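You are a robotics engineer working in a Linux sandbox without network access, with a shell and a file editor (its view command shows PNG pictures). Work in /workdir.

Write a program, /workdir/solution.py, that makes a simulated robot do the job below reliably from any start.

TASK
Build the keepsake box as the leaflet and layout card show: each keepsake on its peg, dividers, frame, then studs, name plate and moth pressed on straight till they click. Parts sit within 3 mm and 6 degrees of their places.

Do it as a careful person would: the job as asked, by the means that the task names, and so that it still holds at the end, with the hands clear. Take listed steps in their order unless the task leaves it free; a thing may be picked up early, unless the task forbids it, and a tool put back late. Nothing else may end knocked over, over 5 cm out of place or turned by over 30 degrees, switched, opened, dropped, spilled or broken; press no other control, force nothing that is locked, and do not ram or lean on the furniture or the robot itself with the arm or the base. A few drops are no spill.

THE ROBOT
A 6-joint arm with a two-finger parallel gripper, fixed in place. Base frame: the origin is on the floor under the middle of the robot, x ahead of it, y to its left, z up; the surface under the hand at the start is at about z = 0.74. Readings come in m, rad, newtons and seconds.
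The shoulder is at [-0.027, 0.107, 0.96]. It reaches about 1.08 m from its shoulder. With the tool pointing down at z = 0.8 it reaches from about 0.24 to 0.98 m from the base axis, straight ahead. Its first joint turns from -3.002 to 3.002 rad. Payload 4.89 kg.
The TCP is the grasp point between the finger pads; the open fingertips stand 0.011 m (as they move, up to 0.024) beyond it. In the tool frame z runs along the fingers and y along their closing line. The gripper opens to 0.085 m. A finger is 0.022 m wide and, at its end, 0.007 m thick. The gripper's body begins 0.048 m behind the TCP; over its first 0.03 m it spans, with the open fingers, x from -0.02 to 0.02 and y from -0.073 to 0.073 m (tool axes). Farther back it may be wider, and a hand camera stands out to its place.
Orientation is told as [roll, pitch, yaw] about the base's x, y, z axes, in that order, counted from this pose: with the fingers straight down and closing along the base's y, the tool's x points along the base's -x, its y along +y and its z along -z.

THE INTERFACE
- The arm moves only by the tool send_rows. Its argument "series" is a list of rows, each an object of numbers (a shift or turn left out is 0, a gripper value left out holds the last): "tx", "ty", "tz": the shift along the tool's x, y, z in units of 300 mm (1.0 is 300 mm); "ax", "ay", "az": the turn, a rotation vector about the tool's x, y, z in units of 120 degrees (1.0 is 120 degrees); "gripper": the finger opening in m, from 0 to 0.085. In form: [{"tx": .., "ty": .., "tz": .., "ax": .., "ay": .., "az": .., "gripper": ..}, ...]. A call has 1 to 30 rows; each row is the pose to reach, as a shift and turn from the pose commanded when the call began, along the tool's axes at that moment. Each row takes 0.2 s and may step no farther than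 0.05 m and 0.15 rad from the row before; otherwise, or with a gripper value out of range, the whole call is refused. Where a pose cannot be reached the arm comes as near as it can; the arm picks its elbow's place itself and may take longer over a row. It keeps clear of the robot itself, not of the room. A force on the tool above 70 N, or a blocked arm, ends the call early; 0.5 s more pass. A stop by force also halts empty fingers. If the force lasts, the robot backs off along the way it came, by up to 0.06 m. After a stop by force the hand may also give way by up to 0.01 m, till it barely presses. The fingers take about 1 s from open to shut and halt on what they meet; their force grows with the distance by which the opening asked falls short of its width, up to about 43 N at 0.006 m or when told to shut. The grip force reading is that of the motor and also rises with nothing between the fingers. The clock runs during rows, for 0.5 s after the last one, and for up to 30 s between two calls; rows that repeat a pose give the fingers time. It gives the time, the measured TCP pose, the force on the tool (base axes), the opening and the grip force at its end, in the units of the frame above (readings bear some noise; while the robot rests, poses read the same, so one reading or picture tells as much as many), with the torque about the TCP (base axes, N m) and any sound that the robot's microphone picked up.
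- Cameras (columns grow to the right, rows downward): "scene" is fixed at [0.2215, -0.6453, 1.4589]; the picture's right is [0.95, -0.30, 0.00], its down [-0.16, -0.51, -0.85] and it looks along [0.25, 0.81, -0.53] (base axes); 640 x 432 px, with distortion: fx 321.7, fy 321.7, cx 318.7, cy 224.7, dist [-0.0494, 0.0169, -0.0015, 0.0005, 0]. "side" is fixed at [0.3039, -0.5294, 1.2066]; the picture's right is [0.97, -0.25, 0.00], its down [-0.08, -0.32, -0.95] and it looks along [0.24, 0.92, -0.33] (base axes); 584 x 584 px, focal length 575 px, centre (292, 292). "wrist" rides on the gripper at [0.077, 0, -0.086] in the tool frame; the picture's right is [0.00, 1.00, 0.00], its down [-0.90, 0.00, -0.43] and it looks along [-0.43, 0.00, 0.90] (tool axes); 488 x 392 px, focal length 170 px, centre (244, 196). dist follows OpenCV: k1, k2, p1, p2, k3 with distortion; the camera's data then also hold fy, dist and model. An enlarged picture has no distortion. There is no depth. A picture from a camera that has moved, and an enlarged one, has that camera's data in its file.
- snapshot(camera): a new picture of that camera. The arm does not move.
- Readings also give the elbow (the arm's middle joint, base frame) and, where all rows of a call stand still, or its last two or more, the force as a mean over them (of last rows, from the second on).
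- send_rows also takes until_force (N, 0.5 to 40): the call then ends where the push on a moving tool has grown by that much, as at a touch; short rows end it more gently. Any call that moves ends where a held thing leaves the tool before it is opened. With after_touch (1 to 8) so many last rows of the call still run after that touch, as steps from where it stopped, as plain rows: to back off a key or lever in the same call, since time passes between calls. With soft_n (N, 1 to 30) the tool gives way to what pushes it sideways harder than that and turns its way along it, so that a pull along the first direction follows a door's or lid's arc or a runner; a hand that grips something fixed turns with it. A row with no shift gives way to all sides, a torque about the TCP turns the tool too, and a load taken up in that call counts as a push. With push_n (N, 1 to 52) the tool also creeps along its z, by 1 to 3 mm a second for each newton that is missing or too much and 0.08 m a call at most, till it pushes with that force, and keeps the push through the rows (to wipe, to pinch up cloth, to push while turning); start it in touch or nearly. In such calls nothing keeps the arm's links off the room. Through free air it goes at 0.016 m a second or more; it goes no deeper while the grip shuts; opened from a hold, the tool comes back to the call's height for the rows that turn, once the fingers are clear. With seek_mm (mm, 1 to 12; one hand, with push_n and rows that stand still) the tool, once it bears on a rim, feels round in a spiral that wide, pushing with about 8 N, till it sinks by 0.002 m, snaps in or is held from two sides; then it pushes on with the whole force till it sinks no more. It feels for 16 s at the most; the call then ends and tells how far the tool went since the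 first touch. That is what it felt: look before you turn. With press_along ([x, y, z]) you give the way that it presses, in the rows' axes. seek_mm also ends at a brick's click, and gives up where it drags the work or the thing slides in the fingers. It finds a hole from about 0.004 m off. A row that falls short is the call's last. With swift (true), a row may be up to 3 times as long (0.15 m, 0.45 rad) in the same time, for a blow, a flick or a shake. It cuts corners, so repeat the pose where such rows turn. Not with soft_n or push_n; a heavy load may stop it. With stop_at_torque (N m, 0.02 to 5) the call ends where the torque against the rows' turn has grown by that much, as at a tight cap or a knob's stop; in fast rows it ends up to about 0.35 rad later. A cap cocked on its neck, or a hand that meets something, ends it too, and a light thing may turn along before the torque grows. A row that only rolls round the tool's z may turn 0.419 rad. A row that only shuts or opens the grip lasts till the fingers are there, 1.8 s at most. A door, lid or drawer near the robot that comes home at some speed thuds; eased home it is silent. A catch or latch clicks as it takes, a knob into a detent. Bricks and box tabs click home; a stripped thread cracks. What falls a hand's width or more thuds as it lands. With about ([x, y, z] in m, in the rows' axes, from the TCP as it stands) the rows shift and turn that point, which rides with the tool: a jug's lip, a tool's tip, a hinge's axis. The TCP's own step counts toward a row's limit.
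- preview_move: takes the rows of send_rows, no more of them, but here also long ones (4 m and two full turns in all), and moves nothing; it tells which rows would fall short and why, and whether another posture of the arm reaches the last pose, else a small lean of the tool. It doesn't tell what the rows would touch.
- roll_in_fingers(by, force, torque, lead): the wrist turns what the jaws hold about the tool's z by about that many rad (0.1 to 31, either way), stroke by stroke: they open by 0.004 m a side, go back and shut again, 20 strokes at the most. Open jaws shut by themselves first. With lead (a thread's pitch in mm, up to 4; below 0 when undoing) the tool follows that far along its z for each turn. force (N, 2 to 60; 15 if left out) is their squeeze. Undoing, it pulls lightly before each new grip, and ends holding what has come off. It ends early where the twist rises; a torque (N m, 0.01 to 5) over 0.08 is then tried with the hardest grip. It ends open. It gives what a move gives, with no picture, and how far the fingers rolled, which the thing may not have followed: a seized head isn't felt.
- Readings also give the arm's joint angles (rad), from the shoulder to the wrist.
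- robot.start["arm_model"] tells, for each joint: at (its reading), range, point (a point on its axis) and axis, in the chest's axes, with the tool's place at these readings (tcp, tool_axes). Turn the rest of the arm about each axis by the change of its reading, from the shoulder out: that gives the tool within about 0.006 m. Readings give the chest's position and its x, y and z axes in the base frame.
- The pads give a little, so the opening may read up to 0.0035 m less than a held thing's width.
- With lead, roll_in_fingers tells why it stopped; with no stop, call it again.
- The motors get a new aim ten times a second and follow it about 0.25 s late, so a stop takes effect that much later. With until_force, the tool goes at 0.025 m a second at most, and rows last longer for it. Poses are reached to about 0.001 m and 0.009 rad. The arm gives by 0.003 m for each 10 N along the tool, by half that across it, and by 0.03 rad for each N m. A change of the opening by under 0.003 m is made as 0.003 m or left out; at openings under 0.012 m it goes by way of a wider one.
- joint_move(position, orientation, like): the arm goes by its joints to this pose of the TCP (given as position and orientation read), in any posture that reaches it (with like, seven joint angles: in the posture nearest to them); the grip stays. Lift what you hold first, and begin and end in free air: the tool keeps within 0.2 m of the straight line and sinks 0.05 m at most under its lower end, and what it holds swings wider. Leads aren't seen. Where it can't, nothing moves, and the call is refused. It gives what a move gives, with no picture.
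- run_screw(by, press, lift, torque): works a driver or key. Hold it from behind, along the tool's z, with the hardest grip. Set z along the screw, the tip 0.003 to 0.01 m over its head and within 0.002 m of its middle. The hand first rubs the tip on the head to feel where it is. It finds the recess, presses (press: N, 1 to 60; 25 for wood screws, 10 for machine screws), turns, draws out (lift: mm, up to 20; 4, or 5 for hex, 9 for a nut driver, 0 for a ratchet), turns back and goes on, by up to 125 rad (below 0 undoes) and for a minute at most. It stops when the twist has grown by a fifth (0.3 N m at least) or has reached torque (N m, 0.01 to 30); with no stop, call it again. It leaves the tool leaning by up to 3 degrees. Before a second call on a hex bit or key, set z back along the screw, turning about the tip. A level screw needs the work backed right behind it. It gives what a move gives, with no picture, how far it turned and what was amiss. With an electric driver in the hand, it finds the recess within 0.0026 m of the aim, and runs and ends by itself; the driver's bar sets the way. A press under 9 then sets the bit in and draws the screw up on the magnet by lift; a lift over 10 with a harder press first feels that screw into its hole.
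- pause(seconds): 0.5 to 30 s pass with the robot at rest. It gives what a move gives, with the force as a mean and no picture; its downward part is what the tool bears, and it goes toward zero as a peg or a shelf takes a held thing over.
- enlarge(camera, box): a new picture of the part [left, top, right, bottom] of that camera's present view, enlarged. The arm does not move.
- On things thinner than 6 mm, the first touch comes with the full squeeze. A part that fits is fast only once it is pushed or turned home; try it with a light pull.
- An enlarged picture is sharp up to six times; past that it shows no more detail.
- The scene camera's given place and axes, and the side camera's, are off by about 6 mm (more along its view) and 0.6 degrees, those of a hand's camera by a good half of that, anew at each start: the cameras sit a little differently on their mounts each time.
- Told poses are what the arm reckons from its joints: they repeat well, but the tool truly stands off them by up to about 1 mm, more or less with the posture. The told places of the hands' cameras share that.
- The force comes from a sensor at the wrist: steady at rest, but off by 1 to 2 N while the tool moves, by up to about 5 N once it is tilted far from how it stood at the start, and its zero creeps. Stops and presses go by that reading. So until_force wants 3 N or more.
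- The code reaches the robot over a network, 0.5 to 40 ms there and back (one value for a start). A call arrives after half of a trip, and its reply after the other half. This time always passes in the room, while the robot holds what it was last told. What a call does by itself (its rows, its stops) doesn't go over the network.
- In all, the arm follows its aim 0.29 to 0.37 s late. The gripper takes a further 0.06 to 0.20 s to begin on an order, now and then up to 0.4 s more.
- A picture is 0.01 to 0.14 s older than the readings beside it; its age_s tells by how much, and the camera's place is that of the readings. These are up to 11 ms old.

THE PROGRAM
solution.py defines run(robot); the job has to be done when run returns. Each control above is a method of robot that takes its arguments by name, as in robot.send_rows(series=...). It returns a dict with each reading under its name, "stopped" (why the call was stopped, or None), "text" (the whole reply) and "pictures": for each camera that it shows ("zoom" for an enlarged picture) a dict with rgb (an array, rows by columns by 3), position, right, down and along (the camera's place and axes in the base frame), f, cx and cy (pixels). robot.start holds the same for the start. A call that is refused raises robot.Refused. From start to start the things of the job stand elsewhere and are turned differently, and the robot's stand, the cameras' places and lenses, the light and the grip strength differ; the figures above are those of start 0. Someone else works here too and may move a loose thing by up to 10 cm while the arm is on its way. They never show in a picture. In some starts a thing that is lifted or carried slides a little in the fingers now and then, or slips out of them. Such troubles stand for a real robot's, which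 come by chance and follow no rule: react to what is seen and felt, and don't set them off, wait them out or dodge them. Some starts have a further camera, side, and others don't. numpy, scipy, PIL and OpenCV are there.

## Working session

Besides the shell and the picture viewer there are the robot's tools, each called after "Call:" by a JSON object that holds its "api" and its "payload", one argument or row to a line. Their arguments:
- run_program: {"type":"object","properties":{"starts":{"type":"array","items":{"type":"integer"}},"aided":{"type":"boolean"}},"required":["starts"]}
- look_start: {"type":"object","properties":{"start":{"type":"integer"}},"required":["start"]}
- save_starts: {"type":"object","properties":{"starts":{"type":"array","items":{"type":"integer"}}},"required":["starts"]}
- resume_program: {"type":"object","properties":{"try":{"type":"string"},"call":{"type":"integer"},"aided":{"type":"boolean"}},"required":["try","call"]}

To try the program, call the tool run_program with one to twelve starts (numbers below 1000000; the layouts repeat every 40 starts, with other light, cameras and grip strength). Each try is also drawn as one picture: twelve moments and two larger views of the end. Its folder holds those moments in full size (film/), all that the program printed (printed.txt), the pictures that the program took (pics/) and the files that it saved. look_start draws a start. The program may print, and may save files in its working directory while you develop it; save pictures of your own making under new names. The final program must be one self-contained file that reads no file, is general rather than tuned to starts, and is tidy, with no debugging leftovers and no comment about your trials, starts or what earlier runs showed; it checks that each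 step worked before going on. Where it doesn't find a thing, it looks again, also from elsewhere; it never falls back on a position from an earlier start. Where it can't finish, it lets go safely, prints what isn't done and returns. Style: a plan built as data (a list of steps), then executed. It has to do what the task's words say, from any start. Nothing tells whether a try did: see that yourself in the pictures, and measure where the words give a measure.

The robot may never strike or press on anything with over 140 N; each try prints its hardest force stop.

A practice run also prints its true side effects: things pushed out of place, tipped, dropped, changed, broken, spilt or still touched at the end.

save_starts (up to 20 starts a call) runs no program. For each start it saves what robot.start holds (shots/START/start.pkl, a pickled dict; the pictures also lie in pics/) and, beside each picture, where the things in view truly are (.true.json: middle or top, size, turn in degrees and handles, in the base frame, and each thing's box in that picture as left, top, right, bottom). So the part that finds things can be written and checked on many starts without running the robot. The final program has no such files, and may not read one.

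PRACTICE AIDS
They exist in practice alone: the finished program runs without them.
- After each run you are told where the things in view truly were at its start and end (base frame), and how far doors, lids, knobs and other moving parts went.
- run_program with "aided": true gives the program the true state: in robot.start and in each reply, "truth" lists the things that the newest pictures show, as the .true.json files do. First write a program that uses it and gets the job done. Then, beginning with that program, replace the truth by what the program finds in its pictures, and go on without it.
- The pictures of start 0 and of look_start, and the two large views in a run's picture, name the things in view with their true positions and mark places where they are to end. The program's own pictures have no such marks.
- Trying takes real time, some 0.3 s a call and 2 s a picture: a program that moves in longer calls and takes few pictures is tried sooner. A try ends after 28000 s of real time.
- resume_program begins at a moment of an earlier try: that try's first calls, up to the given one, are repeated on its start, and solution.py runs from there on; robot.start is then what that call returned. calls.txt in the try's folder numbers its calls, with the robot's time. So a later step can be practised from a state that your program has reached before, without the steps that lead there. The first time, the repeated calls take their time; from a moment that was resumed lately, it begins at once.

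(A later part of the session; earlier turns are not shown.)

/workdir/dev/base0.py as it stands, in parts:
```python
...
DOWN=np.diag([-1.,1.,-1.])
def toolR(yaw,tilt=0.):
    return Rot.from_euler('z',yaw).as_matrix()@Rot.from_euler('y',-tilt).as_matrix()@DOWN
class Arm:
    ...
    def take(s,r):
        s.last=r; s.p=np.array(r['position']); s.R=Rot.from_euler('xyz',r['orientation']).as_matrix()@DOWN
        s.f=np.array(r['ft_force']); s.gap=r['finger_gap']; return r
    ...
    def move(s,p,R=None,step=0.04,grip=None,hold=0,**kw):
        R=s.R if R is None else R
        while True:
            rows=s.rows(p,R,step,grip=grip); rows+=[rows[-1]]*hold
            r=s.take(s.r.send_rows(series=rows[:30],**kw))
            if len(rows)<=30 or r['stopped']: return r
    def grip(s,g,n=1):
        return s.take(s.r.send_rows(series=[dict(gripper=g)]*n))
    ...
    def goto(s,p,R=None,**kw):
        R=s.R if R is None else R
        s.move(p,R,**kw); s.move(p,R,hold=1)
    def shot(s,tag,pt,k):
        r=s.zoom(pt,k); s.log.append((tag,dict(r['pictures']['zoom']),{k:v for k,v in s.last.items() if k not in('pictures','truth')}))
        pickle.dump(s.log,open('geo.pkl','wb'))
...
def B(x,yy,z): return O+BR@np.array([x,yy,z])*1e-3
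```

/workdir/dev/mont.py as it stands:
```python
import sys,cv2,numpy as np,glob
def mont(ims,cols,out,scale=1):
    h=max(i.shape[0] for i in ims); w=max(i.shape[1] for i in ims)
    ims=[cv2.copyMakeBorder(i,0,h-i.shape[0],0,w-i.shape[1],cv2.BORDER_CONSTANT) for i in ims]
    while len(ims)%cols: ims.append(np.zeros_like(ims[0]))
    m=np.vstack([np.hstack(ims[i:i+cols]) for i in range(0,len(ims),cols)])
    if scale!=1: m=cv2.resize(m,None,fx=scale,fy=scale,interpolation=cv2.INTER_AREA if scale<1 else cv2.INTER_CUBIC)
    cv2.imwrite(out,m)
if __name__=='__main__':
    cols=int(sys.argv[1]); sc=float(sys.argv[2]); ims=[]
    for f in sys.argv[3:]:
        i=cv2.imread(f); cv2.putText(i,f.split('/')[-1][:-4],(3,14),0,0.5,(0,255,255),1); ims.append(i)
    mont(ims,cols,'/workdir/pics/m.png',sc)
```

View /workdir/pics/m.png

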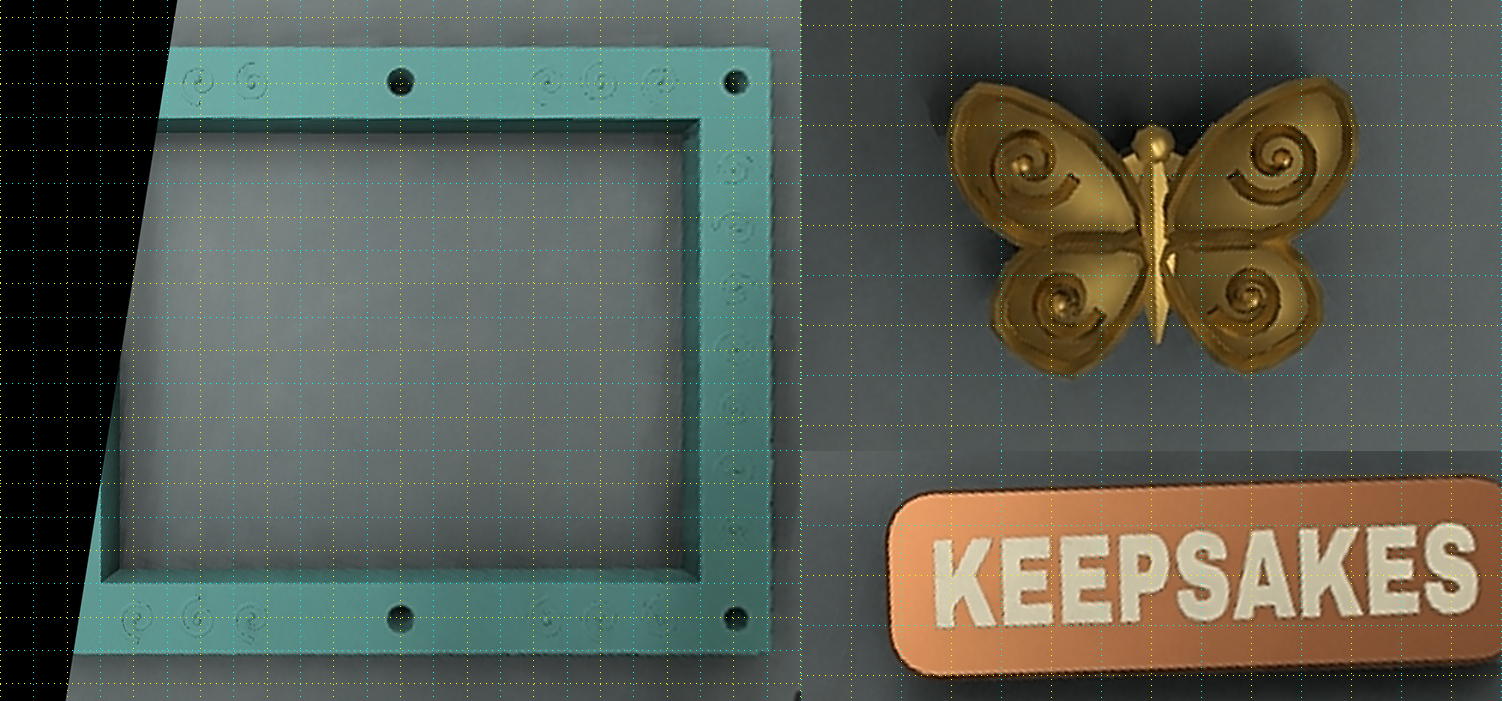

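```bash
cd /workdir; cat >> dev/base0.py <<'E'
def brief(s,tag=''):
    r=s.last; f=lambda v:' '.join('%.1f'%x for x in v)
    extra=[l[:150] for l in r['text'].split('\n') if l.split(':')[0] not in ('time_s','position','orientation','ft_force','ft_torque','finger_gap','grasp_force','joint angles','elbow','chest position','chest axes',"joints allow a turn about the tool's z of",'mean force')]
    extra=[l.replace('the force on the tool changed by as much as was asked','FORCE').split('; the commanded')[0] for l in extra]
    print(tag,'p',f(s.p*1000),'F',f(r['ft_force']),'T',r['ft_torque'],'gap %.1f'%(r['finger_gap']*1000),r['grasp_force'],*extra)
Arm.brief=brief
E
cat dev/base0.py - > solution.py <<'E'
D=[((0.80513,0.36507),(0,25.5),0),((0.85422,0.41476),(0,-25.5),0),((0.78051,0.34022),(-32,0),1),((0.8297,0.38988),(32,0),1)]
def run(robot):
    a=Arm(robot)
    for i,(p,t,k) in enumerate(D):
        p=np.array([*p,0.776]); R=toolR(-0.7835)
        a.move(p+0.08*Z,R,grip=0.014); a.shot('rack',p,1.3); a.goto(p+0.011*Z,R); a.brief('div at')
        a.grip(0.0); a.brief('grip')
        a.move(p+0.04*Z,R,step=0.01); a.brief('lift'); a.move(p+0.08*Z,R)
        t=B(*t,0); R=toolR(-0.7835+k*np.pi/2)
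        a.move(t+0.08*Z,R); a.goto(t+(0.011+0.031+0.003)*Z,R); a.brief('over')
        a.shot('div over',a.p+a.R@[0.03,0,0.02],1.2)
        a.move(t+0.005*Z,R,step=0.004,until_force=6); a.brief('down')
        if a.p[2]>0.791:
            a.take(robot.send_rows(series=[dict(tz=0.0)]*3,push_n=8,seek_mm=3)); a.brief('seek')
            a.move(a.p*[1,1,0]+(t[2]+0.005)*Z,step=0.004,until_force=8); a.brief('down')
        a.grip(0.010); a.brief('open')
        a.move(t+0.08*Z,R)
    a.move(B(0,50,110),toolR(y),grip=0.085); a.shot('end',B(0,0,-20),1.5)
    # frame
    fy=0.94137+0.002; FR=Rot.from_euler('z',fy).as_matrix(); p=np.array([0.26929,0.69923,0.74])+FR@[0,-0.08,0]
    R=toolR(fy)
    a.move(p+0.12*Z,R,grip=0.036); a.goto(p+0.0255*Z,R); a.brief('frame at'); a.grip(0); a.brief('grip')
    a.shot('frame',a.p,1.01)
    a.move(p+0.11*Z,R,step=0.02); a.brief('lift'); a.take(robot.pause(seconds=1)); a.brief('pause')
    t=B(0,-80,0); R=toolR(-0.7835)
    a.move(t+0.08*Z,R); a.goto(t+(0.0255+0.025)*Z,R); a.brief('over'); a.shot('frame over',a.p,1.01)
    robot.enlarge(camera='side',box=[190,250,370,400])
    a.move(t+0.02*Z,R,step=0.004,until_force=6); a.brief('down')
    a.grip(0.032); a.move(t+0.08*Z,R)
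    a.move(B(0,50,110),toolR(y),grip=0.085); a.shot('end',B(0,0,-20),1.5)
    print('.'*1500)
E
```

```text
(no output)
```

Call:
{"api": "resume_program", "payload": {
  "try": "runs/005_start0",
  "call": 150
}}

```text
start 0: the program ran to its end; ended at 285 s after 75 calls; force stops 0; side effects: none; picture: runs/008_start0/film.png
truly, at the start (base frame, m): long divider middle [0.805, 0.364, 0.76], turned -45.0 degrees; short divider middle [0.781, 0.34, 0.76], turned -45.0 degrees; long divider middle [0.855, 0.414, 0.76], turned -45.0 degrees; short divider middle [0.83, 0.389, 0.76], turned -45.0 degrees; red thread reel middle [0.786, 0.106, 0.754], turned -2.0 degrees; silver thimble middle [0.763, 0.28, 0.752], turned -10.0 degrees; blue melon bead middle [0.617, 0.189, 0.75], turned 100.0 degrees; chess pawn middle [0.56, 0.285, 0.755], turned -172.0 degrees; clay flower middle [0.701, 0.268, 0.751], turned -169.0 degrees; brass bell middle [0.656, 0.348, 0.754], turned -34.0 degrees; wooden acorn middle [0.696, 0.596, 0.754], turned -41.0 degrees; china drawer pull middle [0.796, 0.171, 0.752], turned -158.0 degrees; green thread bobbin middle [0.694, 0.126, 0.75], turned -178.0 degrees; face frame middle [0.27, 0.699, 0.746], turned 54.0 degrees; corner stud middle [0.366, 0.842, 0.745], turned 40.0 degrees; corner stud middle [0.741, 0.538, 0.745], turned 121.0 degrees
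truly, at the end (base frame, m): long divider middle [0.566, 0.495, 0.761], turned -45.0 degrees; short divider middle [0.525, 0.5, 0.761], turned 45.0 degrees; long divider middle [0.53, 0.459, 0.761], turned -45.0 degrees; short divider middle [0.571, 0.455, 0.761], turned 45.0 degrees; red thread reel middle [0.539, 0.559, 0.76], turned -3.0 degrees; silver thimble middle [0.584, 0.513, 0.757], turned -10.0 degrees; blue melon bead middle [0.629, 0.468, 0.756], turned 100.0 degrees; chess pawn middle [0.608, 0.356, 0.749], turned -88.0 degrees; clay flower middle [0.548, 0.477, 0.757], turned -171.0 degrees; brass bell middle [0.593, 0.432, 0.76], turned -34.0 degrees; wooden acorn middle [0.467, 0.486, 0.759], turned -41.0 degrees; china drawer pull middle [0.512, 0.441, 0.758], turned -158.0 degrees; green thread bobbin middle [0.557, 0.396, 0.756], turned -166.0 degrees; face frame middle [0.548, 0.477, 0.784], turned -45.0 degrees; corner stud middle [0.366, 0.842, 0.745], turned 40.0 degrees; corner stud middle [0.636, 0.637, 0.745], turned -133.0 degrees
 T [-0.01, 0.06, 0.02] gap 9.9 0.2
div at p 830.2 389.7 786.3 F -0.2 -0.8 -0.4 T [0.11, -0.04, 0.01] gap 14.0 0.1
grip p 830.1 389.7 786.3 F 0.4 -0.9 -0.4 T [0.1, 0.05, 0.0] gap 2.9 37.6
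lift p 829.8 390.0 816.3 F 0.3 -0.9 -0.9 T [0.15, 0.05, -0.02] gap 2.9 37.6
over p 569.6 455.0 822.6 F -0.2 -0.9 -0.2 T [0.14, -0.02, 0.0] gap 2.9 38.0
down p 570.9 455.2 787.5 F 0.0 -1.0 0.5 T [0.16, -0.01, 0.0] gap 2.9 37.5 stopped in row 11: FORCE
open p 571.0 455.2 787.5 F -0.5 -1.0 0.4 T [0.15, -0.07, 0.0] gap 9.9 0.0
frame at p 333.6 651.9 765.4 F 0.1 -0.9 0.1 T [0.11, 0.01, 0.02] gap 35.9 0.1
grip p 333.6 651.8 765.5 F 0.5 -0.9 1.3 T [0.09, 0.27, 0.02] gap 22.1 43.0
lift p 334.9 652.7 848.9 F -0.3 -1.1 -1.4 T [0.1, -0.09, -0.01] gap 22.1 43.4
pause p 334.8 652.7 849.3 F -0.3 -1.1 -1.5 T [0.11, -0.11, -0.01] gap 22.1 43.0
over p 490.9 421.0 828.3 F 0.4 -0.5 -0.9 T [0.03, 0.11, 0.0] gap 22.1 43.4
down p 491.3 421.5 803.1 F -0.4 -0.5 0.5 T [0.05, -0.09, 0.05] gap 22.1 42.9 stopped in row 8: FORCE
............................................................................................................................................................................................................................................................................................................................................................................................................................................................................................................................................................................................................................................................................................................................................................................................................................................................................................................................................................................................................................................................................................................................................................................................................................................................................................................................................................................................................................................................................................................................................................
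```

```bash
cd /workdir; head -20 runs/008_start0/printed.txt | grep -v "^div\|^lift\|^open"; cat > dev/show.py <<'E'
import pickle,cv2,sys,glob
from mont import mont
G=pickle.load(open(glob.glob('/workdir/runs/%s_*/geo.pkl'%sys.argv[1])[0],'rb'))
def I(g):
    i=cv2.cvtColor(g[1]['rgb'],cv2.COLOR_RGB2BGR); cv2.putText(i,g[0],(3,14),0,0.5,(0,255,255),1); return i
idx=eval(sys.argv[4]) if len(sys.argv)>4 else range(len(G))
mont([I(G[i]) for i in idx],int(sys.argv[2]),'/workdir/pics/m.png',float(sys.argv[3]))
E
cd dev; python3 show.py 008 3 1 "[0,1,5,8,10,11]"
```

```text
grip p 805.1 365.0 787.1 F 0.5 -0.2 0.1 T [0.06, 0.04, -0.01] gap 2.9 38.1
over p 566.0 495.9 822.1 F -0.4 -1.1 -0.6 T [0.15, -0.07, 0.01] gap 2.9 37.3
down p 565.7 496.0 788.0 F -0.3 0.2 0.4 T [0.11, 0.02, -0.01] gap 2.9 37.8 stopped in row 10: FORCE
grip p 854.1 414.7 786.9 F -0.5 -0.5 -0.2 T [0.07, -0.08, 0.02] gap 2.9 37.6
over p 529.2 460.3 822.2 F -0.1 -0.6 -0.1 T [0.08, 0.0, 0.02] gap 2.9 38.1
down p 529.9 459.3 788.2 F 0.8 -0.1 -0.4 T [0.1, 0.0, -0.06] gap 2.9 37.8 stopped in row 10: FORCE
grip p 780.8 340.4 786.6 F -0.6 -1.8 -0.6 T [0.09, 0.07, -0.01] gap 2.9 37.6
over p 524.8 500.3 821.7 F -0.4 -0.2 0.0 T [0.03, -0.06, 0.0] gap 2.9 37.3
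down p 524.9 500.5 787.5 F -0.8 -0.6 0.0 T [0.09, -0.11, -0.01] gap 2.9 37.2 stopped in row 10: FORCE
grip p 830.1 389.7 786.3 F 0.4 -0.9 -0.4 T [0.1, 0.05, 0.0] gap 2.9 37.6
```

View /workdir/pics/m.png

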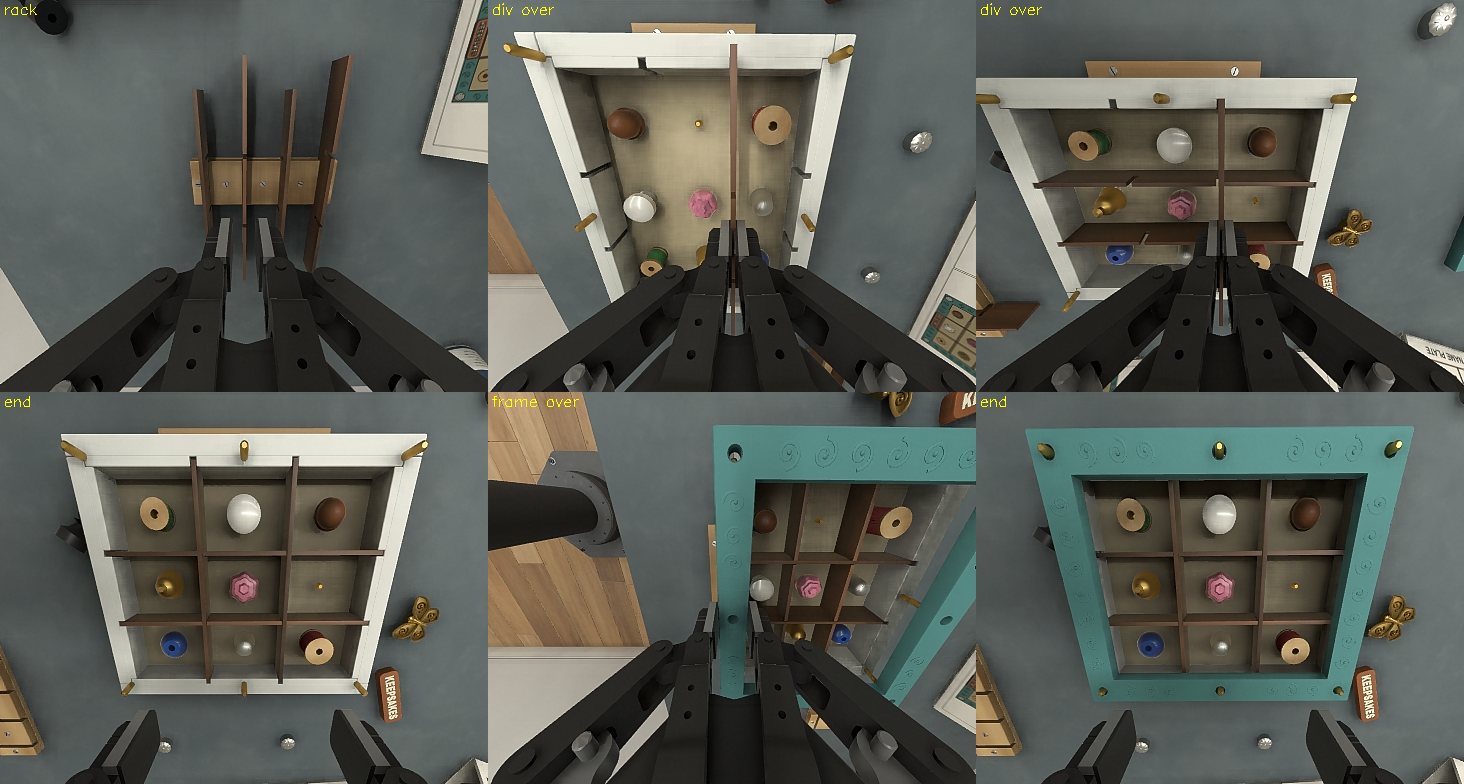

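```bash
cd /workdir; cat dev/base0.py - > solution.py <<'E'
def run(robot):
    a=Arm(robot)
    def show(tag):
        p0,R0=a.p.copy(),a.R.copy()
        a.move([0.5,0.2,1.0],toolR(-0.5))
        a.move([0.47,0.12,1.0],toolR(-1.82,1.3)); a.move([0.47,0.12,1.0],toolR(-1.82,1.86),hold=2); a.brief('show')
        c=robot.start_pic; q=a.p+a.R[:,2]*0.024-c['position']; u=c['cx']+c['f']*(q@c['right'])/(q@c['along']); v=c['cy']+c['f']*(q@c['down'])/(q@c['along'])
        r=robot.enlarge(camera='side',box=[u-48,v-48,u+48,v+48]); a.log.append((tag,dict(r['pictures']['zoom']),{k:v for k,v in a.last.items() if k not in('pictures','truth')}))
        a.move([0.47,0.12,1.0],toolR(-1.82,1.0)); a.move([0.5,0.2,1.0],toolR(-0.5))
    robot.start_pic=robot.snapshot(camera='side')['pictures']['side']
    ma=-2.783; pa=1.08+0.027
    mc=np.array([0.45878,0.61086,0.74])+Rot.from_euler('z',ma).as_matrix()@[0.0002,-0.0012,0]
    pc=np.array([0.51545,0.66118,0.74])+Rot.from_euler('z',pa).as_matrix()@[0.0055,0,0]
    for n,p,yaw,g,t,tyaw in [('stud',np.array([0.36519,0.84292,0.74]),y,0.03,(-100,80),y),('plate',pc,pa,0.032,(0,-80),-0.7835),('moth',mc,ma+np.pi,0.042,(0,80),-0.7835+np.pi)]:
        R=toolR(yaw)
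        a.move(a.p*[1,1,0]+0.9*Z); a.move(p+0.12*Z,R,grip=g); a.shot(n+' hover',p,4); a.goto(p+0.025*Z,R); a.brief(n+' at'); a.shot(n+' at',p,3); a.grip(0); a.brief('grip')
        a.shot(n+' held',p,3)
        a.move(p+0.16*Z,R); show(n)
        t=B(*t,12.7); R=toolR(tyaw)
        a.move(t+0.1*Z,R); a.goto(t+(0.025+0.011)*Z,R); a.brief('over'); a.shot(n+' over',t+0.011*Z,3)
        a.move(t+0.02*Z,R,step=0.002,until_force=5); a.brief('down')
        for k in range(3):
            a.move(t+0.012*Z,R,step=0.002,until_force=15); a.brief('press')
            if a.p[2]<t[2]+0.026: break
        a.grip(a.gap+0.008); a.move(t+0.05*Z,R); a.shot(n+' done',t,3)
    a.move(B(0,50,110),toolR(y),grip=0.085); a.shot('end',B(0,0,-20),1.5)
    print('.'*1500)
E
```

```text
(no output)
```

Call:
{"api": "resume_program", "payload": {
  "try": "runs/008_start0",
  "call": 225
}}

```text
start 0: the program ran to its end; ended at 393 s after 79 calls; force stops 0; side effects: none; picture: runs/009_start0/film.png
truly, at the start (base frame, m): long divider middle [0.805, 0.364, 0.76], turned -45.0 degrees; short divider middle [0.781, 0.34, 0.76], turned -45.0 degrees; long divider middle [0.855, 0.414, 0.76], turned -45.0 degrees; short divider middle [0.83, 0.389, 0.76], turned -45.0 degrees; red thread reel middle [0.786, 0.106, 0.754], turned -2.0 degrees; silver thimble middle [0.763, 0.28, 0.752], turned -10.0 degrees; blue melon bead middle [0.617, 0.189, 0.75], turned 100.0 degrees; chess pawn middle [0.56, 0.285, 0.755], turned -172.0 degrees; clay flower middle [0.701, 0.268, 0.751], turned -169.0 degrees; brass bell middle [0.656, 0.348, 0.754], turned -34.0 degrees; wooden acorn middle [0.696, 0.596, 0.754], turned -41.0 degrees; china drawer pull middle [0.796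, 0.171, 0.752], turned -158.0 degrees; green thread bobbin middle [0.694, 0.126, 0.75], turned -178.0 degrees; face frame middle [0.27, 0.699, 0.746], turned 54.0 degrees; corner stud middle [0.366, 0.842, 0.745], turned 40.0 degrees; corner stud middle [0.741, 0.538, 0.745], turned 121.0 degrees
truly, at the end (base frame, m): long divider middle [0.565, 0.496, 0.761], turned -45.0 degrees; short divider middle [0.524, 0.5, 0.761], turned 45.0 degrees; long divider middle [0.529, 0.46, 0.761], turned -45.0 degrees; short divider middle [0.571, 0.455, 0.761], turned 45.0 degrees; red thread reel middle [0.538, 0.559, 0.76], turned -3.0 degrees; silver thimble middle [0.583, 0.514, 0.757], turned -10.0 degrees; blue melon bead middle [0.628, 0.468, 0.756], turned 100.0 degrees; chess pawn middle [0.608, 0.356, 0.749], turned -88.0 degrees; clay flower middle [0.548, 0.478, 0.757], turned -171.0 degrees; brass bell middle [0.592, 0.432, 0.76], turned -33.0 degrees; wooden acorn middle [0.466, 0.486, 0.759], turned -41.0 degrees; china drawer pull middle [0.512, 0.442, 0.758], turned -158.0 degrees; green thread bobbin middle [0.557, 0.397, 0.756], turned -165.0 degrees; face frame middle [0.547, 0.478, 0.784], turned -45.0 degrees; corner stud middle [0.533, 0.605, 0.796], turned 40.0 degrees; corner stud middle [0.636, 0.637, 0.745], turned -133.0 degrees
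 gap 18.7 42.9 stopped in row 6: FORCE
press p 491.1 421.1 816.3 F 0.2 -0.3 1.0 T [0.06, 0.01, -0.01] gap 18.7 42.5 stopped in row 6: FORCE
moth at p 457.9 612.5 766.8 F -2.3 1.0 8.7 T [-0.38, -0.36, 0.0] gap 42.4 0.8
grip p 458.4 611.4 766.8 F -1.6 -1.8 9.3 T [-0.15, -0.08, -0.05] gap 29.6 42.8
show p 470.6 120.5 1000.4 F 0.2 -1.5 0.7 T [0.0, 0.03, 0.0] gap 29.6 42.9 out of reach, approached as far as the arm can: row 3 (row 3: joint 6 at its end (1 is at the shoulder); short by 0.0 m and 0.122 rad)
over p 604.1 534.7 825.7 F -0.6 -1.1 -0.3 T [0.16, -0.08, 0.02] gap 29.6 43.1
down p 604.1 534.7 817.8 F -0.2 -1.0 1.1 T [0.13, -0.04, 0.01] gap 29.6 42.6 stopped in row 7: FORCE
press p 603.7 534.3 816.9 F -0.3 0.1 1.3 T [-0.02, -0.08, 0.01] gap 29.6 42.7 heard: snap stopped in row 6: FORCE
press p 603.7 534.3 816.9 F -0.3 -0.1 1.5 T [0.0, -0.1, 0.02] gap 29.6 43.1 stopped in row 6: FORCE
press p 603.7 534.4 816.9 F 0.4 -0.5 0.9 T [0.07, 0.03, 0.01] gap 29.6 43.0 stopped in row 6: FORCE
.........................................................................................................................................................................................................................................................................................................................................................................................................................................................................................................................................................................................................................................................................................................................................................................................................................................................................................................................................................................................................................................................................................................................................................................................................................................................................................................................................................................................................................................................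...................................................................................................
```

```bash
cd /workdir; head -17 runs/009_start0/printed.txt | grep -v "^show"| cut -c1-140; cd dev; python3 show.py 009 5 0.7 "[0,2,3,4,5,6,8,9,10,11,12,14,15,16,18]"
```

```text
stud at p 365.9 843.9 764.7 F -0.4 -1.0 -0.5 T [0.14, -0.06, -0.01] gap 30.7 0.1
grip p 365.8 843.9 764.7 F -0.2 -0.5 -0.3 T [0.07, -0.03, -0.01] gap 16.1 42.7
over p 533.6 604.7 825.5 F -0.1 -0.7 0.2 T [0.1, -0.01, 0.01] gap 16.1 42.9
down p 533.7 605.1 820.9 F 0.1 -0.6 0.1 T [0.11, -0.05, 0.01] gap 16.1 43.1 stopped in row 6: FORCE
press p 533.4 606.0 814.9 F 0.7 -0.1 0.2 T [0.14, -0.01, 0.03] gap 16.1 42.2 heard: snap stopped in row 9: FORCE
plate at p 518.2 666.4 764.6 F -0.5 -0.3 0.1 T [0.05, -0.08, 0.02] gap 31.7 0.0
grip p 518.2 666.4 764.6 F -0.4 -0.6 0.0 T [0.07, -0.05, 0.02] gap 18.7 42.8
over p 490.8 421.0 825.2 F -0.5 -0.3 -1.2 T [0.03, -0.07, 0.01] gap 18.7 43.1
down p 491.0 421.1 816.4 F 0.2 -1.1 0.3 T [0.01, 0.02, 0.0] gap 18.7 42.8 stopped in row 8: FORCE
press p 491.1 421.1 816.3 F 0.3 -0.9 0.9 T [0.08, 0.01, 0.0] gap 18.7 43.0 stopped in row 6: FORCE
press p 491.1 421.1 816.3 F 0.4 -0.5 1.0 T [0.04, 0.04, 0.0] gap 18.7 42.9 stopped in row 6: FORCE
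press p 491.1 421.1 816.3 F 0.2 -0.3 1.0 T [0.06, 0.01, -0.01] gap 18.7 42.5 stopped in row 6: FORCE
moth at p 457.9 612.5 766.8 F -2.3 1.0 8.7 T [-0.38, -0.36, 0.0] gap 42.4 0.8
grip p 458.4 611.4 766.8 F -1.6 -1.8 9.3 T [-0.15, -0.08, -0.05] gap 29.6 42.8
```

View /workdir/pics/m.png

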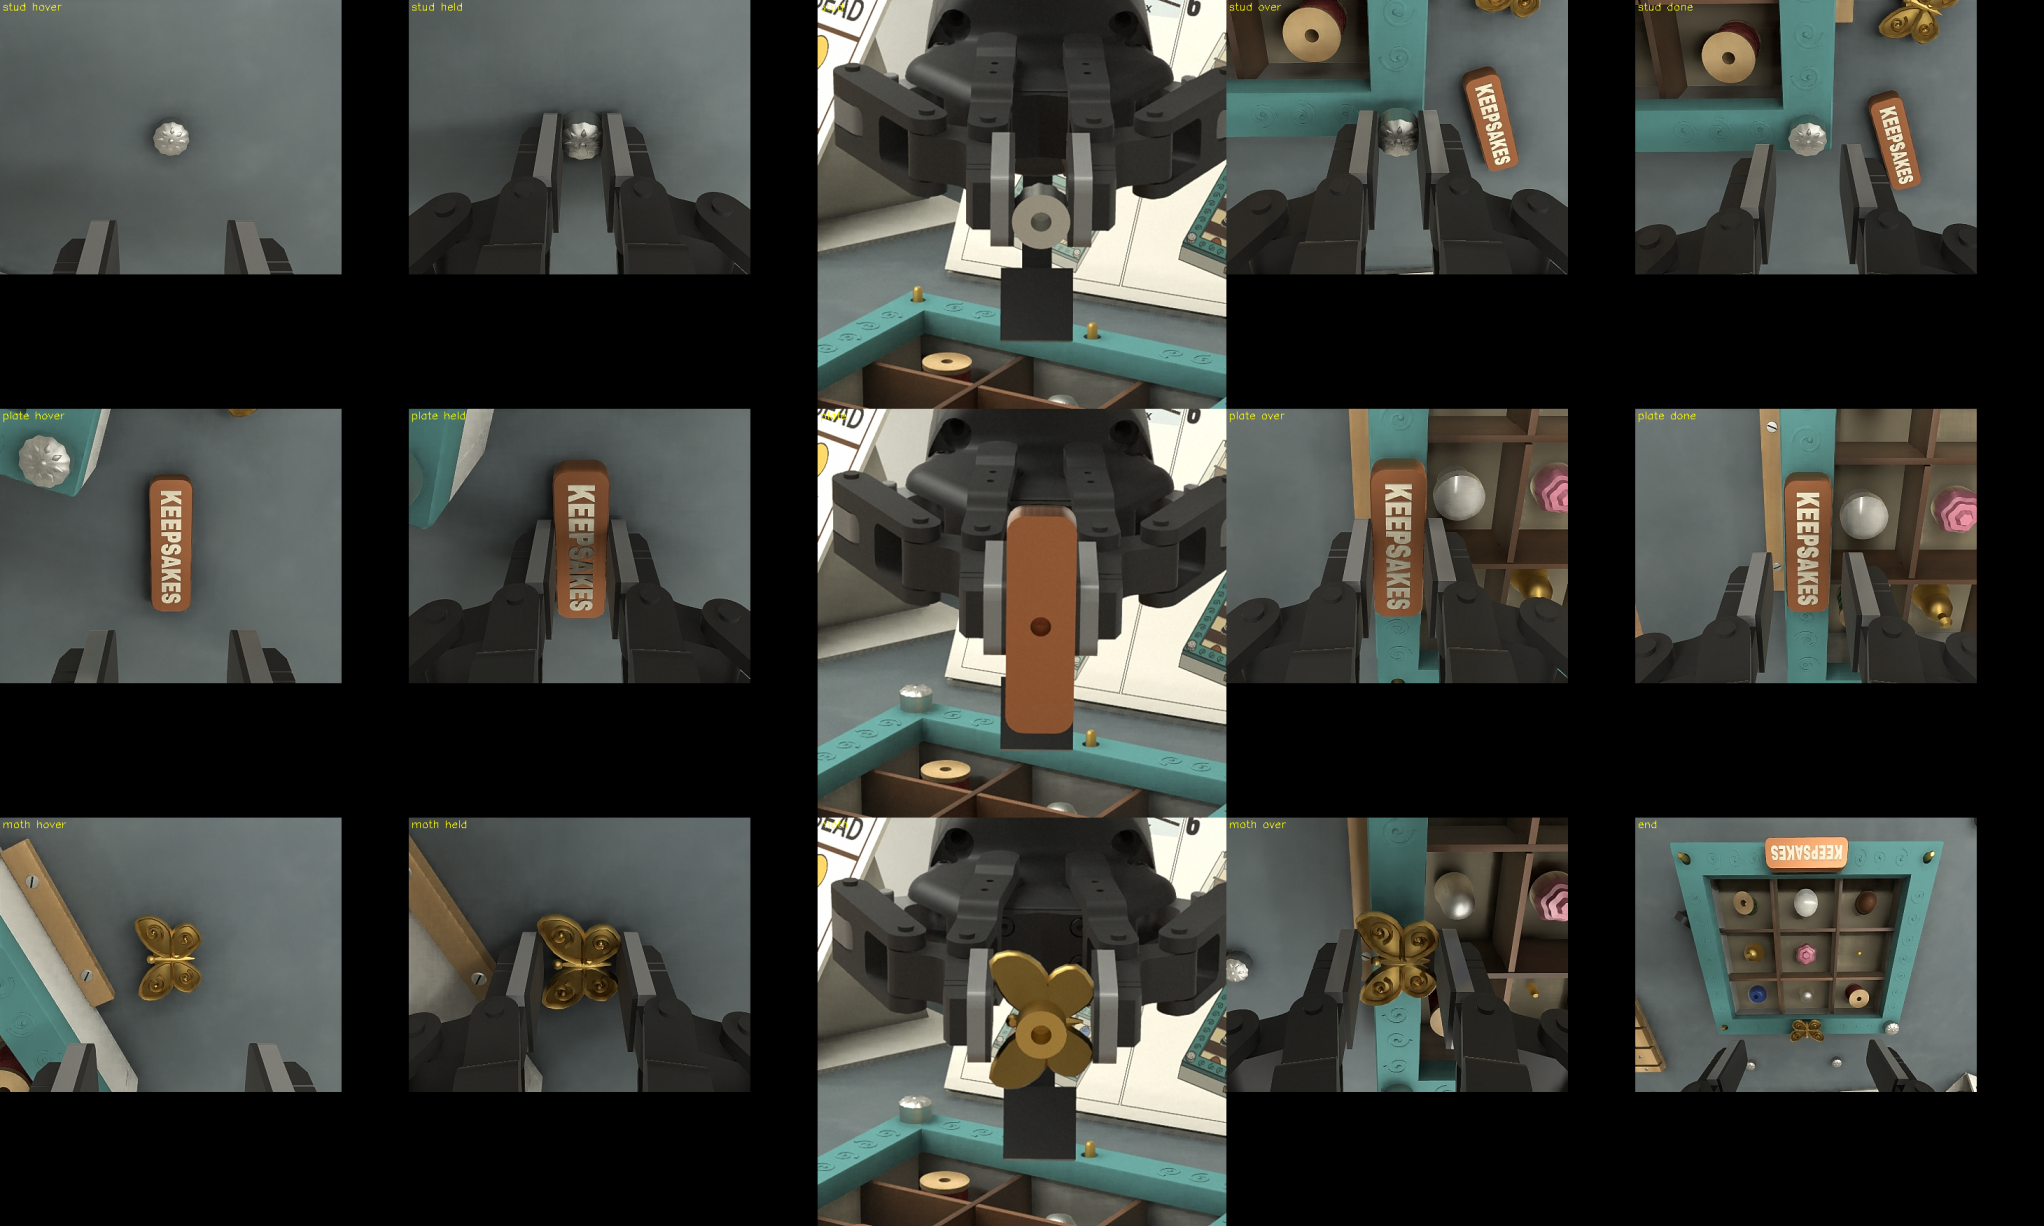

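```bash
cd /workdir
cat dev/base0.py - > solution.py <<'E'
def run(robot):
    a=Arm(robot)
    p=np.array([0.55,0.45,0.9]); R=toolR(y)
    cp,cR=a.p.copy(),a.R.copy()
    def go(tag,p,R,n=1,**kw):
        nonlocal cp,cR
        sp,sR=a.p,a.R; a.p,a.R=cp,cR
        rows=a.rows(p,R,kw.pop('step',0.04)); rows+=[rows[-1]]*(n-1)
        a.take(robot.send_rows(series=rows,**kw)); cp,cR=p,R
        print(tag,((a.p-p)*1000).round(1),(Rot.from_matrix(a.R@R.T).as_rotvec()*1000).round(0))
    go('far',p,R)
    for i in range(3): go('same',p,R)
    go('same5',p,R,5)
    a.take(robot.pause(seconds=2)); print('pause',((a.p-p)*1000).round(1))
    for i in range(4): p=p+[0.0002,0,0]; go('x0.2',p,R)
    for i in range(3): p=p+[0.001,0,0]; go('x1',p,R)
    for i in range(3): p=p+[0,0,-0.005]; go('z5',p,R)
    for i in range(3): R=Rot.from_euler('z',0.003).as_matrix()@R; go('yaw3',p,R)
    for i in range(3): p=p+[0,0,-0.005]; go('z5uf',p,R,until_force=5)
    for i in range(3): p=p+[0,0,0.03]; go('z30',p,R,3)
E
```

```text
(no output)
```

Call:
{"api": "run_program", "payload": {
  "starts": [0]
}}

```text
start 0: the program ran to its end; ended at 27 s after 25 calls; force stops 0; side effects: none; picture: runs/010_start0/film.png
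truly, at the start (base frame, m): long divider middle [0.805, 0.364, 0.76], turned -45.0 degrees; short divider middle [0.781, 0.34, 0.76], turned -45.0 degrees; long divider middle [0.855, 0.414, 0.76], turned -45.0 degrees; short divider middle [0.83, 0.389, 0.76], turned -45.0 degrees; red thread reel middle [0.786, 0.106, 0.754], turned -2.0 degrees; silver thimble middle [0.763, 0.28, 0.752], turned -10.0 degrees; blue melon bead middle [0.617, 0.189, 0.75], turned 100.0 degrees; chess pawn middle [0.56, 0.285, 0.755], turned -172.0 degrees; clay flower middle [0.701, 0.268, 0.751], turned -169.0 degrees; brass bell middle [0.656, 0.348, 0.754], turned -34.0 degrees; wooden acorn middle [0.696, 0.596, 0.754], turned -41.0 degrees; china drawer pull middle [0.796, 0.171, 0.752], turned -158.0 degrees; green thread bobbin middle [0.694, 0.126, 0.75], turned -178.0 degrees; face frame middle [0.27, 0.699, 0.746], turned 54.0 degrees; corner stud middle [0.366, 0.842, 0.745], turned 40.0 degrees; corner stud middle [0.741, 0.538, 0.745], turned 121.0 degrees
truly, at the end (base frame, m): long divider middle [0.805, 0.364, 0.76], turned -45.0 degrees; short divider middle [0.781, 0.34, 0.76], turned -45.0 degrees; long divider middle [0.855, 0.414, 0.76], turned -45.0 degrees; short divider middle [0.83, 0.389, 0.76], turned -45.0 degrees; red thread reel middle [0.786, 0.106, 0.754], turned -2.0 degrees; silver thimble middle [0.763, 0.28, 0.752], turned -10.0 degrees; blue melon bead middle [0.617, 0.189, 0.75], turned 100.0 degrees; chess pawn middle [0.56, 0.285, 0.755], turned -172.0 degrees; clay flower middle [0.701, 0.268, 0.751], turned -169.0 degrees; brass bell middle [0.656, 0.348, 0.754], turned -34.0 degrees; wooden acorn middle [0.696, 0.596, 0.754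], turned -41.0 degrees; china drawer pull middle [0.796, 0.171, 0.752], turned -158.0 degrees; green thread bobbin middle [0.694, 0.126, 0.75], turned -178.0 degrees; face frame middle [0.27, 0.699, 0.746], turned 54.0 degrees; corner stud middle [0.366, 0.842, 0.745], turned 40.0 degrees; corner stud middle [0.636, 0.637, 0.745], turned -133.0 degrees
far [-0.1 -0.6  0. ] [-1.  4. -5.]
same [ 0.3 -0.4  0.1] [-4. -1. -2.]
same [ 0.3 -0.4  0.2] [-4. -1. -2.]
same [ 0.3 -0.4  0.2] [-4. -1. -2.]
same5 [ 0.3 -0.4  0.2] [-4. -1. -2.]
pause [ 0.3 -0.4  0.1]
x0.2 [ 0.1 -0.4  0.1] [-4. -1. -2.]
x0.2 [-0.1 -0.4  0.1] [-4. -1. -2.]
x0.2 [-0.3 -0.4  0.1] [-4. -1. -2.]
x0.2 [-0.5 -0.4  0.1] [-4. -1. -2.]
x1 [-0.7 -0.6  0.5] [-4. -1. -2.]
x1 [-0.4  0.2  0.4] [-4. -1. -2.]
x1 [-0.2 -0.1  0.5] [-4. -1. -2.]
z5 [-0.4 -0.2  0.1] [-4. -1. -2.]
z5 [-0.2  0.1 -0.1] [-4. -1. -2.]
z5 [-0.4 -0.1 -0.1] [-4. -1. -2.]
yaw3 [-0.4 -0.1 -0.1] [-4. -1. -5.]
yaw3 [-0.4 -0.1 -0.1] [-4. -1.  2.]
yaw3 [-0.4 -0.1 -0.1] [-4. -1. -1.]
z5uf [-0.2 -0.2  0. ] [-4. -1. -1.]
z5uf [ 0.  -0.1  0. ] [-4. -1. -1.]
z5uf [-0.3 -0.2 -0.1] [-4. -1. -1.]
z30 [-0.1 -0.2  0.4] [-4. -1. -1.]
z30 [-0.4  0.   0.4] [-4. -1. -1.]
z30 [-0.6 -0.2  0.5] [-4. -1. -1.]
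```

```bash
cd /workdir; cat dev/base0.py - > solution.py <<'E'
def run(robot):
    a=Arm(robot)
    p=np.array([0.80513,0.36507,0.776]); R=toolR(-0.7835)
    a.move(p+0.08*Z,R,grip=0.014); a.goto(p+0.011*Z,R); a.grip(0.0)
    a.move(p+0.08*Z,R); a.move(B(0,25.5,80),R)
    def rel(): return (BR.T@(a.p-B(0,25.5,11))*1000).round(1), (Rot.from_matrix(BR.T@a.R@DOWN).as_rotvec()*1000).round(0)
    for dx,dy,da in [(0,0,0),(0.8,0,0),(1.5,0,0),(2.5,0,0),(-1.5,0,0),(0,0.8,0),(0,1.5,0),(0,2.5,0),(0,-1.5,0),(0,0,10),(0,0,20),(1.5,1.5,0)]:
        t=B(dx,25.5+dy,0); R=toolR(-0.7835+da*1e-3)
        a.move(a.p*[1,1,0]+(t[2]+0.046)*Z); a.goto(t+0.046*Z,R); o=rel()
        a.move(t+0.005*Z,R,step=0.004,until_force=6); print((dx,dy,da),'from',*o,'to',*rel())
        if a.p[2]>0.791:
            a.move(t+0.005*Z,R,step=0.004,until_force=14); print('    14N',*rel(),a.last['ft_force'],a.last['ft_torque'])
        if a.p[2]>0.791:
            a.take(robot.send_rows(series=[dict(tz=0.0)]*3,push_n=8,seek_mm=3)); print('    seek',*rel(),a.last['text'].split('\n')[0][:200],[k for k in a.last if k not in robot.start])
    print('.'*1500)
E
```

```text
(no output)
```

Call:
{"api": "resume_program", "payload": {
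  "try": "runs/005_start0",
  "call": 150
}}

```text
start 0: the program ran to its end; ended at 369 s after 74 calls; force stops 0; side effects: sb long0 is still touched; picture: runs/011_start0/film.png
truly, at the start (base frame, m): long divider middle [0.805, 0.364, 0.76], turned -45.0 degrees; short divider middle [0.781, 0.34, 0.76], turned -45.0 degrees; long divider middle [0.855, 0.414, 0.76], turned -45.0 degrees; short divider middle [0.83, 0.389, 0.76], turned -45.0 degrees; red thread reel middle [0.786, 0.106, 0.754], turned -2.0 degrees; silver thimble middle [0.763, 0.28, 0.752], turned -10.0 degrees; blue melon bead middle [0.617, 0.189, 0.75], turned 100.0 degrees; chess pawn middle [0.56, 0.285, 0.755], turned -172.0 degrees; clay flower middle [0.701, 0.268, 0.751], turned -169.0 degrees; brass bell middle [0.656, 0.348, 0.754], turned -34.0 degrees; wooden acorn middle [0.696, 0.596, 0.754], turned -41.0 degrees; china drawer pull middle [0.796, 0.171, 0.752], turned -158.0 degrees; green thread bobbin middle [0.694, 0.126, 0.75], turned -178.0 degrees; face frame middle [0.27, 0.699, 0.746], turned 54.0 degrees; corner stud middle [0.366, 0.842, 0.745], turned 40.0 degrees; corner stud middle [0.741, 0.538, 0.745], turned 121.0 degrees
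truly, at the end (base frame, m): long divider middle [0.566, 0.495, 0.777], turned -44.0 degrees; short divider middle [0.781, 0.34, 0.76], turned -45.0 degrees; long divider middle [0.855, 0.414, 0.76], turned -45.0 degrees; short divider middle [0.83, 0.389, 0.76], turned -45.0 degrees; red thread reel middle [0.538, 0.559, 0.76], turned -2.0 degrees; silver thimble middle [0.584, 0.514, 0.757], turned -9.0 degrees; blue melon bead middle [0.63, 0.468, 0.756], turned 101.0 degrees; chess pawn middle [0.608, 0.356, 0.749], turned -88.0 degrees; clay flower middle [0.548, 0.477, 0.757], turned -170.0 degrees; brass bell middle [0.594, 0.432, 0.76], turned -33.0 degrees; wooden acorn middle [0.467, 0.485, 0.759], turned -41.0 degrees; china drawer pull middle [0.513, 0.441, 0.758], turned -157.0 degrees; green thread bobbin middle [0.558, 0.395, 0.756], turned -165.0 degrees; face frame middle [0.27, 0.699, 0.746], turned 54.0 degrees; corner stud middle [0.366, 0.842, 0.745], turned 40.0 degrees; corner stud middle [0.636, 0.637, 0.745], turned -133.0 degrees
w 3']
(0, 0, 10) from [-0.3  0.4 35.3] [2. 2. 5.] to [ 1.6 -0.5 24.9] [2. 0. 5.]
    14N [ 1.8  0.3 15.9] [  5. -14.   5.] [4.4, -2.7, -1.6] [-0.07, -0.28, -0.12]
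    seek [-0.5 -0.5 10.8] [ 4. -5. 18.] time_s: 336.9 ['mean force', "joints allow a turn about the tool's z of", 'the tool went since the first touch', 'stopped in row 3']
(0, 0, 20) from [-0.1 -0.4 35.1] [-3.  2. 14.] to [-0.4  0.1 10.9] [-4. -0. 18.]
    14N [-0.4 -0.  10.9] [ 0.  0. 18.] [-1.0, -0.5, 1.1] [0.15, -0.15, -0.21]
    seek [-1.8  1.1 10.8] [-9. -6. 24.] time_s: 349.6 ['mean force', "joints allow a turn about the tool's z of", 'the tool went since the first touch', 'stopped in row 3']
(1.5, 1.5, 0) from [ 1.4  1.5 34.6] [0. 0. 1.] to [ 2.8  1.5 15.3] [-0. -4. -0.]
    14N [ 2.9  1.7 12.3] [ 2. -9. -0.] [1.9, -2.1, -1.6] [-0.15, -0.17, 0.0]
    seek [-0.9 -0.5 11. ] [17.  5. 20.] time_s: 369.4 ['mean force', "joints allow a turn about the tool's z of", 'the tool went since the first touch', 'stopped in row 3']
............................................................................................................................................................................................................................................................................................................................................................................................................................................................................................................................................................................................................................................................................................................................................................................................................................................................................................................................................................................................................................................................................................................................................................................................................................................................................................................................................................................................................................................................................................................................................................
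```

```bash
cd /workdir; grep -v '^\.\.' runs/011_start0/printed.txt | cut -c1-330
```

```text
(0, 0, 0) from [-0.1 -0.2 34.8] [-3.  0. -0.] to [-0.  -0.2 -0.7] [-3.  2. -0.]
(0.8, 0, 0) from [ 1.   0.1 34.9] [ 4.  5. -1.] to [ 0.2  0.  -0.7] [ 4.  4. -1.]
(1.5, 0, 0) from [ 1.6 -0.3 35.4] [ 0. -5.  0.] to [ 1.3  0.  27.3] [ 5. -5. -0.]
    14N [ 0.5  0.3 14. ] [ 4. -3. -0.] [-0.2, -0.3, 1.0] [0.1, -0.01, 0.03]
    seek [-1.1 -1.4 13.2] [12.  4. -9.] time_s: 222.6 ['mean force', "joints allow a turn about the tool's z of", 'the tool went since the first touch', 'stopped in row 3']
(2.5, 0, 0) from [ 2.5  0.2 34.8] [-4. -4.  1.] to [ 2.5  0.7 14.1] [-4. -4.  1.]
    14N [ 2.6  0.6 14. ] [2. 0. 1.] [0.9, -0.8, 0.9] [0.14, 0.12, 0.03]
    seek [12.6 -1.3 14.5] [ 13.   9. -17.] time_s: 237.7 ['mean force', "joints allow a turn about the tool's z of", 'the tool went since the first touch']
(-1.5, 0, 0) from [-1.6  0.4 35.3] [-0.  7.  1.] to [-1.4 -0.4 14.1] [ 4. -1.  2.]
    14N [-1.   0.5 12.7] [5. 7. 3.] [-0.4, -0.4, 1.4] [0.03, -0.01, 0.02]
    seek [-0.2 -1.6 12.5] [11.  0.  0.] time_s: 251.1 ['mean force', "joints allow a turn about the tool's z of", 'the tool went since the first touch', 'stopped in row 3']
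(0, 0.8, 0) from [-0.1  0.5 35.7] [-0. -4. -0.] to [-0.   0.9 12.5] [ 3. -2. -1.]
    14N [-0.   0.9 12.5] [ 3. -2. -1.] [-0.1, -0.6, 0.8] [0.1, -0.05, 0.02]
    seek [-1.6  1.6 12.4] [-7. -2.  6.] time_s: 264.0 ['mean force', "joints allow a turn about the tool's z of", 'the tool went since the first touch', 'stopped in row 3']
(0, 1.5, 0) from [ 0.1  2.1 34.7] [-2.  0. -0.] to [ 1.6  1.7 25.1] [-2. -4.  1.]
    14N [ 2.8  2.4 16. ] [ -4. -11.   3.] [2.5, -4.1, -0.7] [-0.1, -0.22, 0.11]
    seek [ 0.2 -1.8 11.7] [ 21.  16. -13.] time_s: 281.8 ['mean force', "joints allow a turn about the tool's z of", 'the tool went since the first touch', 'stopped in row 3']
(0, 2.5, 0) from [ 0.3  2.1 35. ] [ 4.  2. -1.] to [-0.1  2.  12.6] [ 3.  4. -2.]
    14N [-0.   2.2 12.6] [2. 4. 1.] [-0.8, -1.1, 0.4] [0.1, -0.06, 0.1]
    seek [-1.6  1.9 11.6] [-1.  2. 27.] time_s: 305.6 ['mean force', "joints allow a turn about the tool's z of", 'the tool went since the first touch']
(0, -1.5, 0) from [ 0.3 -1.5 34.8] [ 3.  4. -1.] to [ 1.4 -1.6 26.4] [ 2. -2. -1.]
    14N [ 2.1 -1.2 17.4] [0. 0. 0.] [3.4, -3.2, -1.0] [0.04, -0.3, 0.01]
    seek [ 2.6 -2.5 11.7] [ -5. -17.  31.] time_s: 319.8 ['mean force', "joints allow a turn about the tool's z of", 'the tool went since the first touch', 'stopped in row 3']
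(0, 0, 10) from [-0.3  0.4 35.3] [2. 2. 5.] to [ 1.6 -0.5 24.9] [2. 0. 5.]
    14N [ 1.8  0.3 15.9] [  5. -14.   5.] [4.4, -2.7, -1.6] [-0.07, -0.28, -0.12]
    seek [-0.5 -0.5 10.8] [ 4. -5. 18.] time_s: 336.9 ['mean force', "joints allow a turn about the tool's z of", 'the tool went since the first touch', 'stopped in row 3']
(0, 0, 20) from [-0.1 -0.4 35.1] [-3.  2. 14.] to [-0.4  0.1 10.9] [-4. -0. 18.]
    14N [-0.4 -0.  10.9] [ 0.  0. 18.] [-1.0, -0.5, 1.1] [0.15, -0.15, -0.21]
    seek [-1.8  1.1 10.8] [-9. -6. 24.] time_s: 349.6 ['mean force', "joints allow a turn about the tool's z of", 'the tool went since the first touch', 'stopped in row 3']
(1.5, 1.5, 0) from [ 1.4  1.5 34.6] [0. 0. 1.] to [ 2.8  1.5 15.3] [-0. -4. -0.]
    14N [ 2.9  1.7 12.3] [ 2. -9. -0.] [1.9, -2.1, -1.6] [-0.15, -0.17, 0.0]
    seek [-0.9 -0.5 11. ] [17.  5. 20.] time_s: 369.4 ['mean force', "joints allow a turn about the tool's z of", 'the tool went since the first touch', 'stopped in row 3']
```

```bash
cd /workdir
cat dev/base0.py - > solution.py <<'E'
def run(robot):
    a=Arm(robot)
    p=np.array([0.55,0.45,0.95]); R=toolR(0)
    cp,cR=a.p.copy(),a.R.copy(); L=[]
    rng=np.random.default_rng(0)
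    def go(tag,p,R,n=2,**kw):
        nonlocal cp,cR
        a.p,a.R=cp,cR
        rows=a.rows(p,R,kw.pop('step',0.04)); rows+=[rows[-1]]*(n-1)
        a.take(robot.send_rows(series=rows,**kw)); cp,cR=p,R
        c=robot.snapshot(camera='wrist')['pictures']['wrist']
        L.append((tag,p,R,a.p,a.R,np.array([c['right'],c['down'],c['along']]).T))
    go('far',p,R); go('same',p,R)
    for i in range(14): p=p+[0.0003,0,0]; go('x',p,R)
    for i in range(14): R=Rot.from_euler('z',0.002).as_matrix()@R; go('yaw',p,R)
    for i in range(8): R=Rot.from_euler('y',0.002).as_matrix()@R; go('pit',p,R)
    for i in range(8): p=p+[0,0,-0.004]; go('z',p,R)
    for i in range(8): p=p+rng.normal(0,0.001,3); go('rnd',p,R)
    pickle.dump(L,open('geo.pkl','wb'))
E
sed -i 's/^    pickle.dump(L/    print("."*1500); pickle.dump(L/' solution.py
```

```text
(no output)
```

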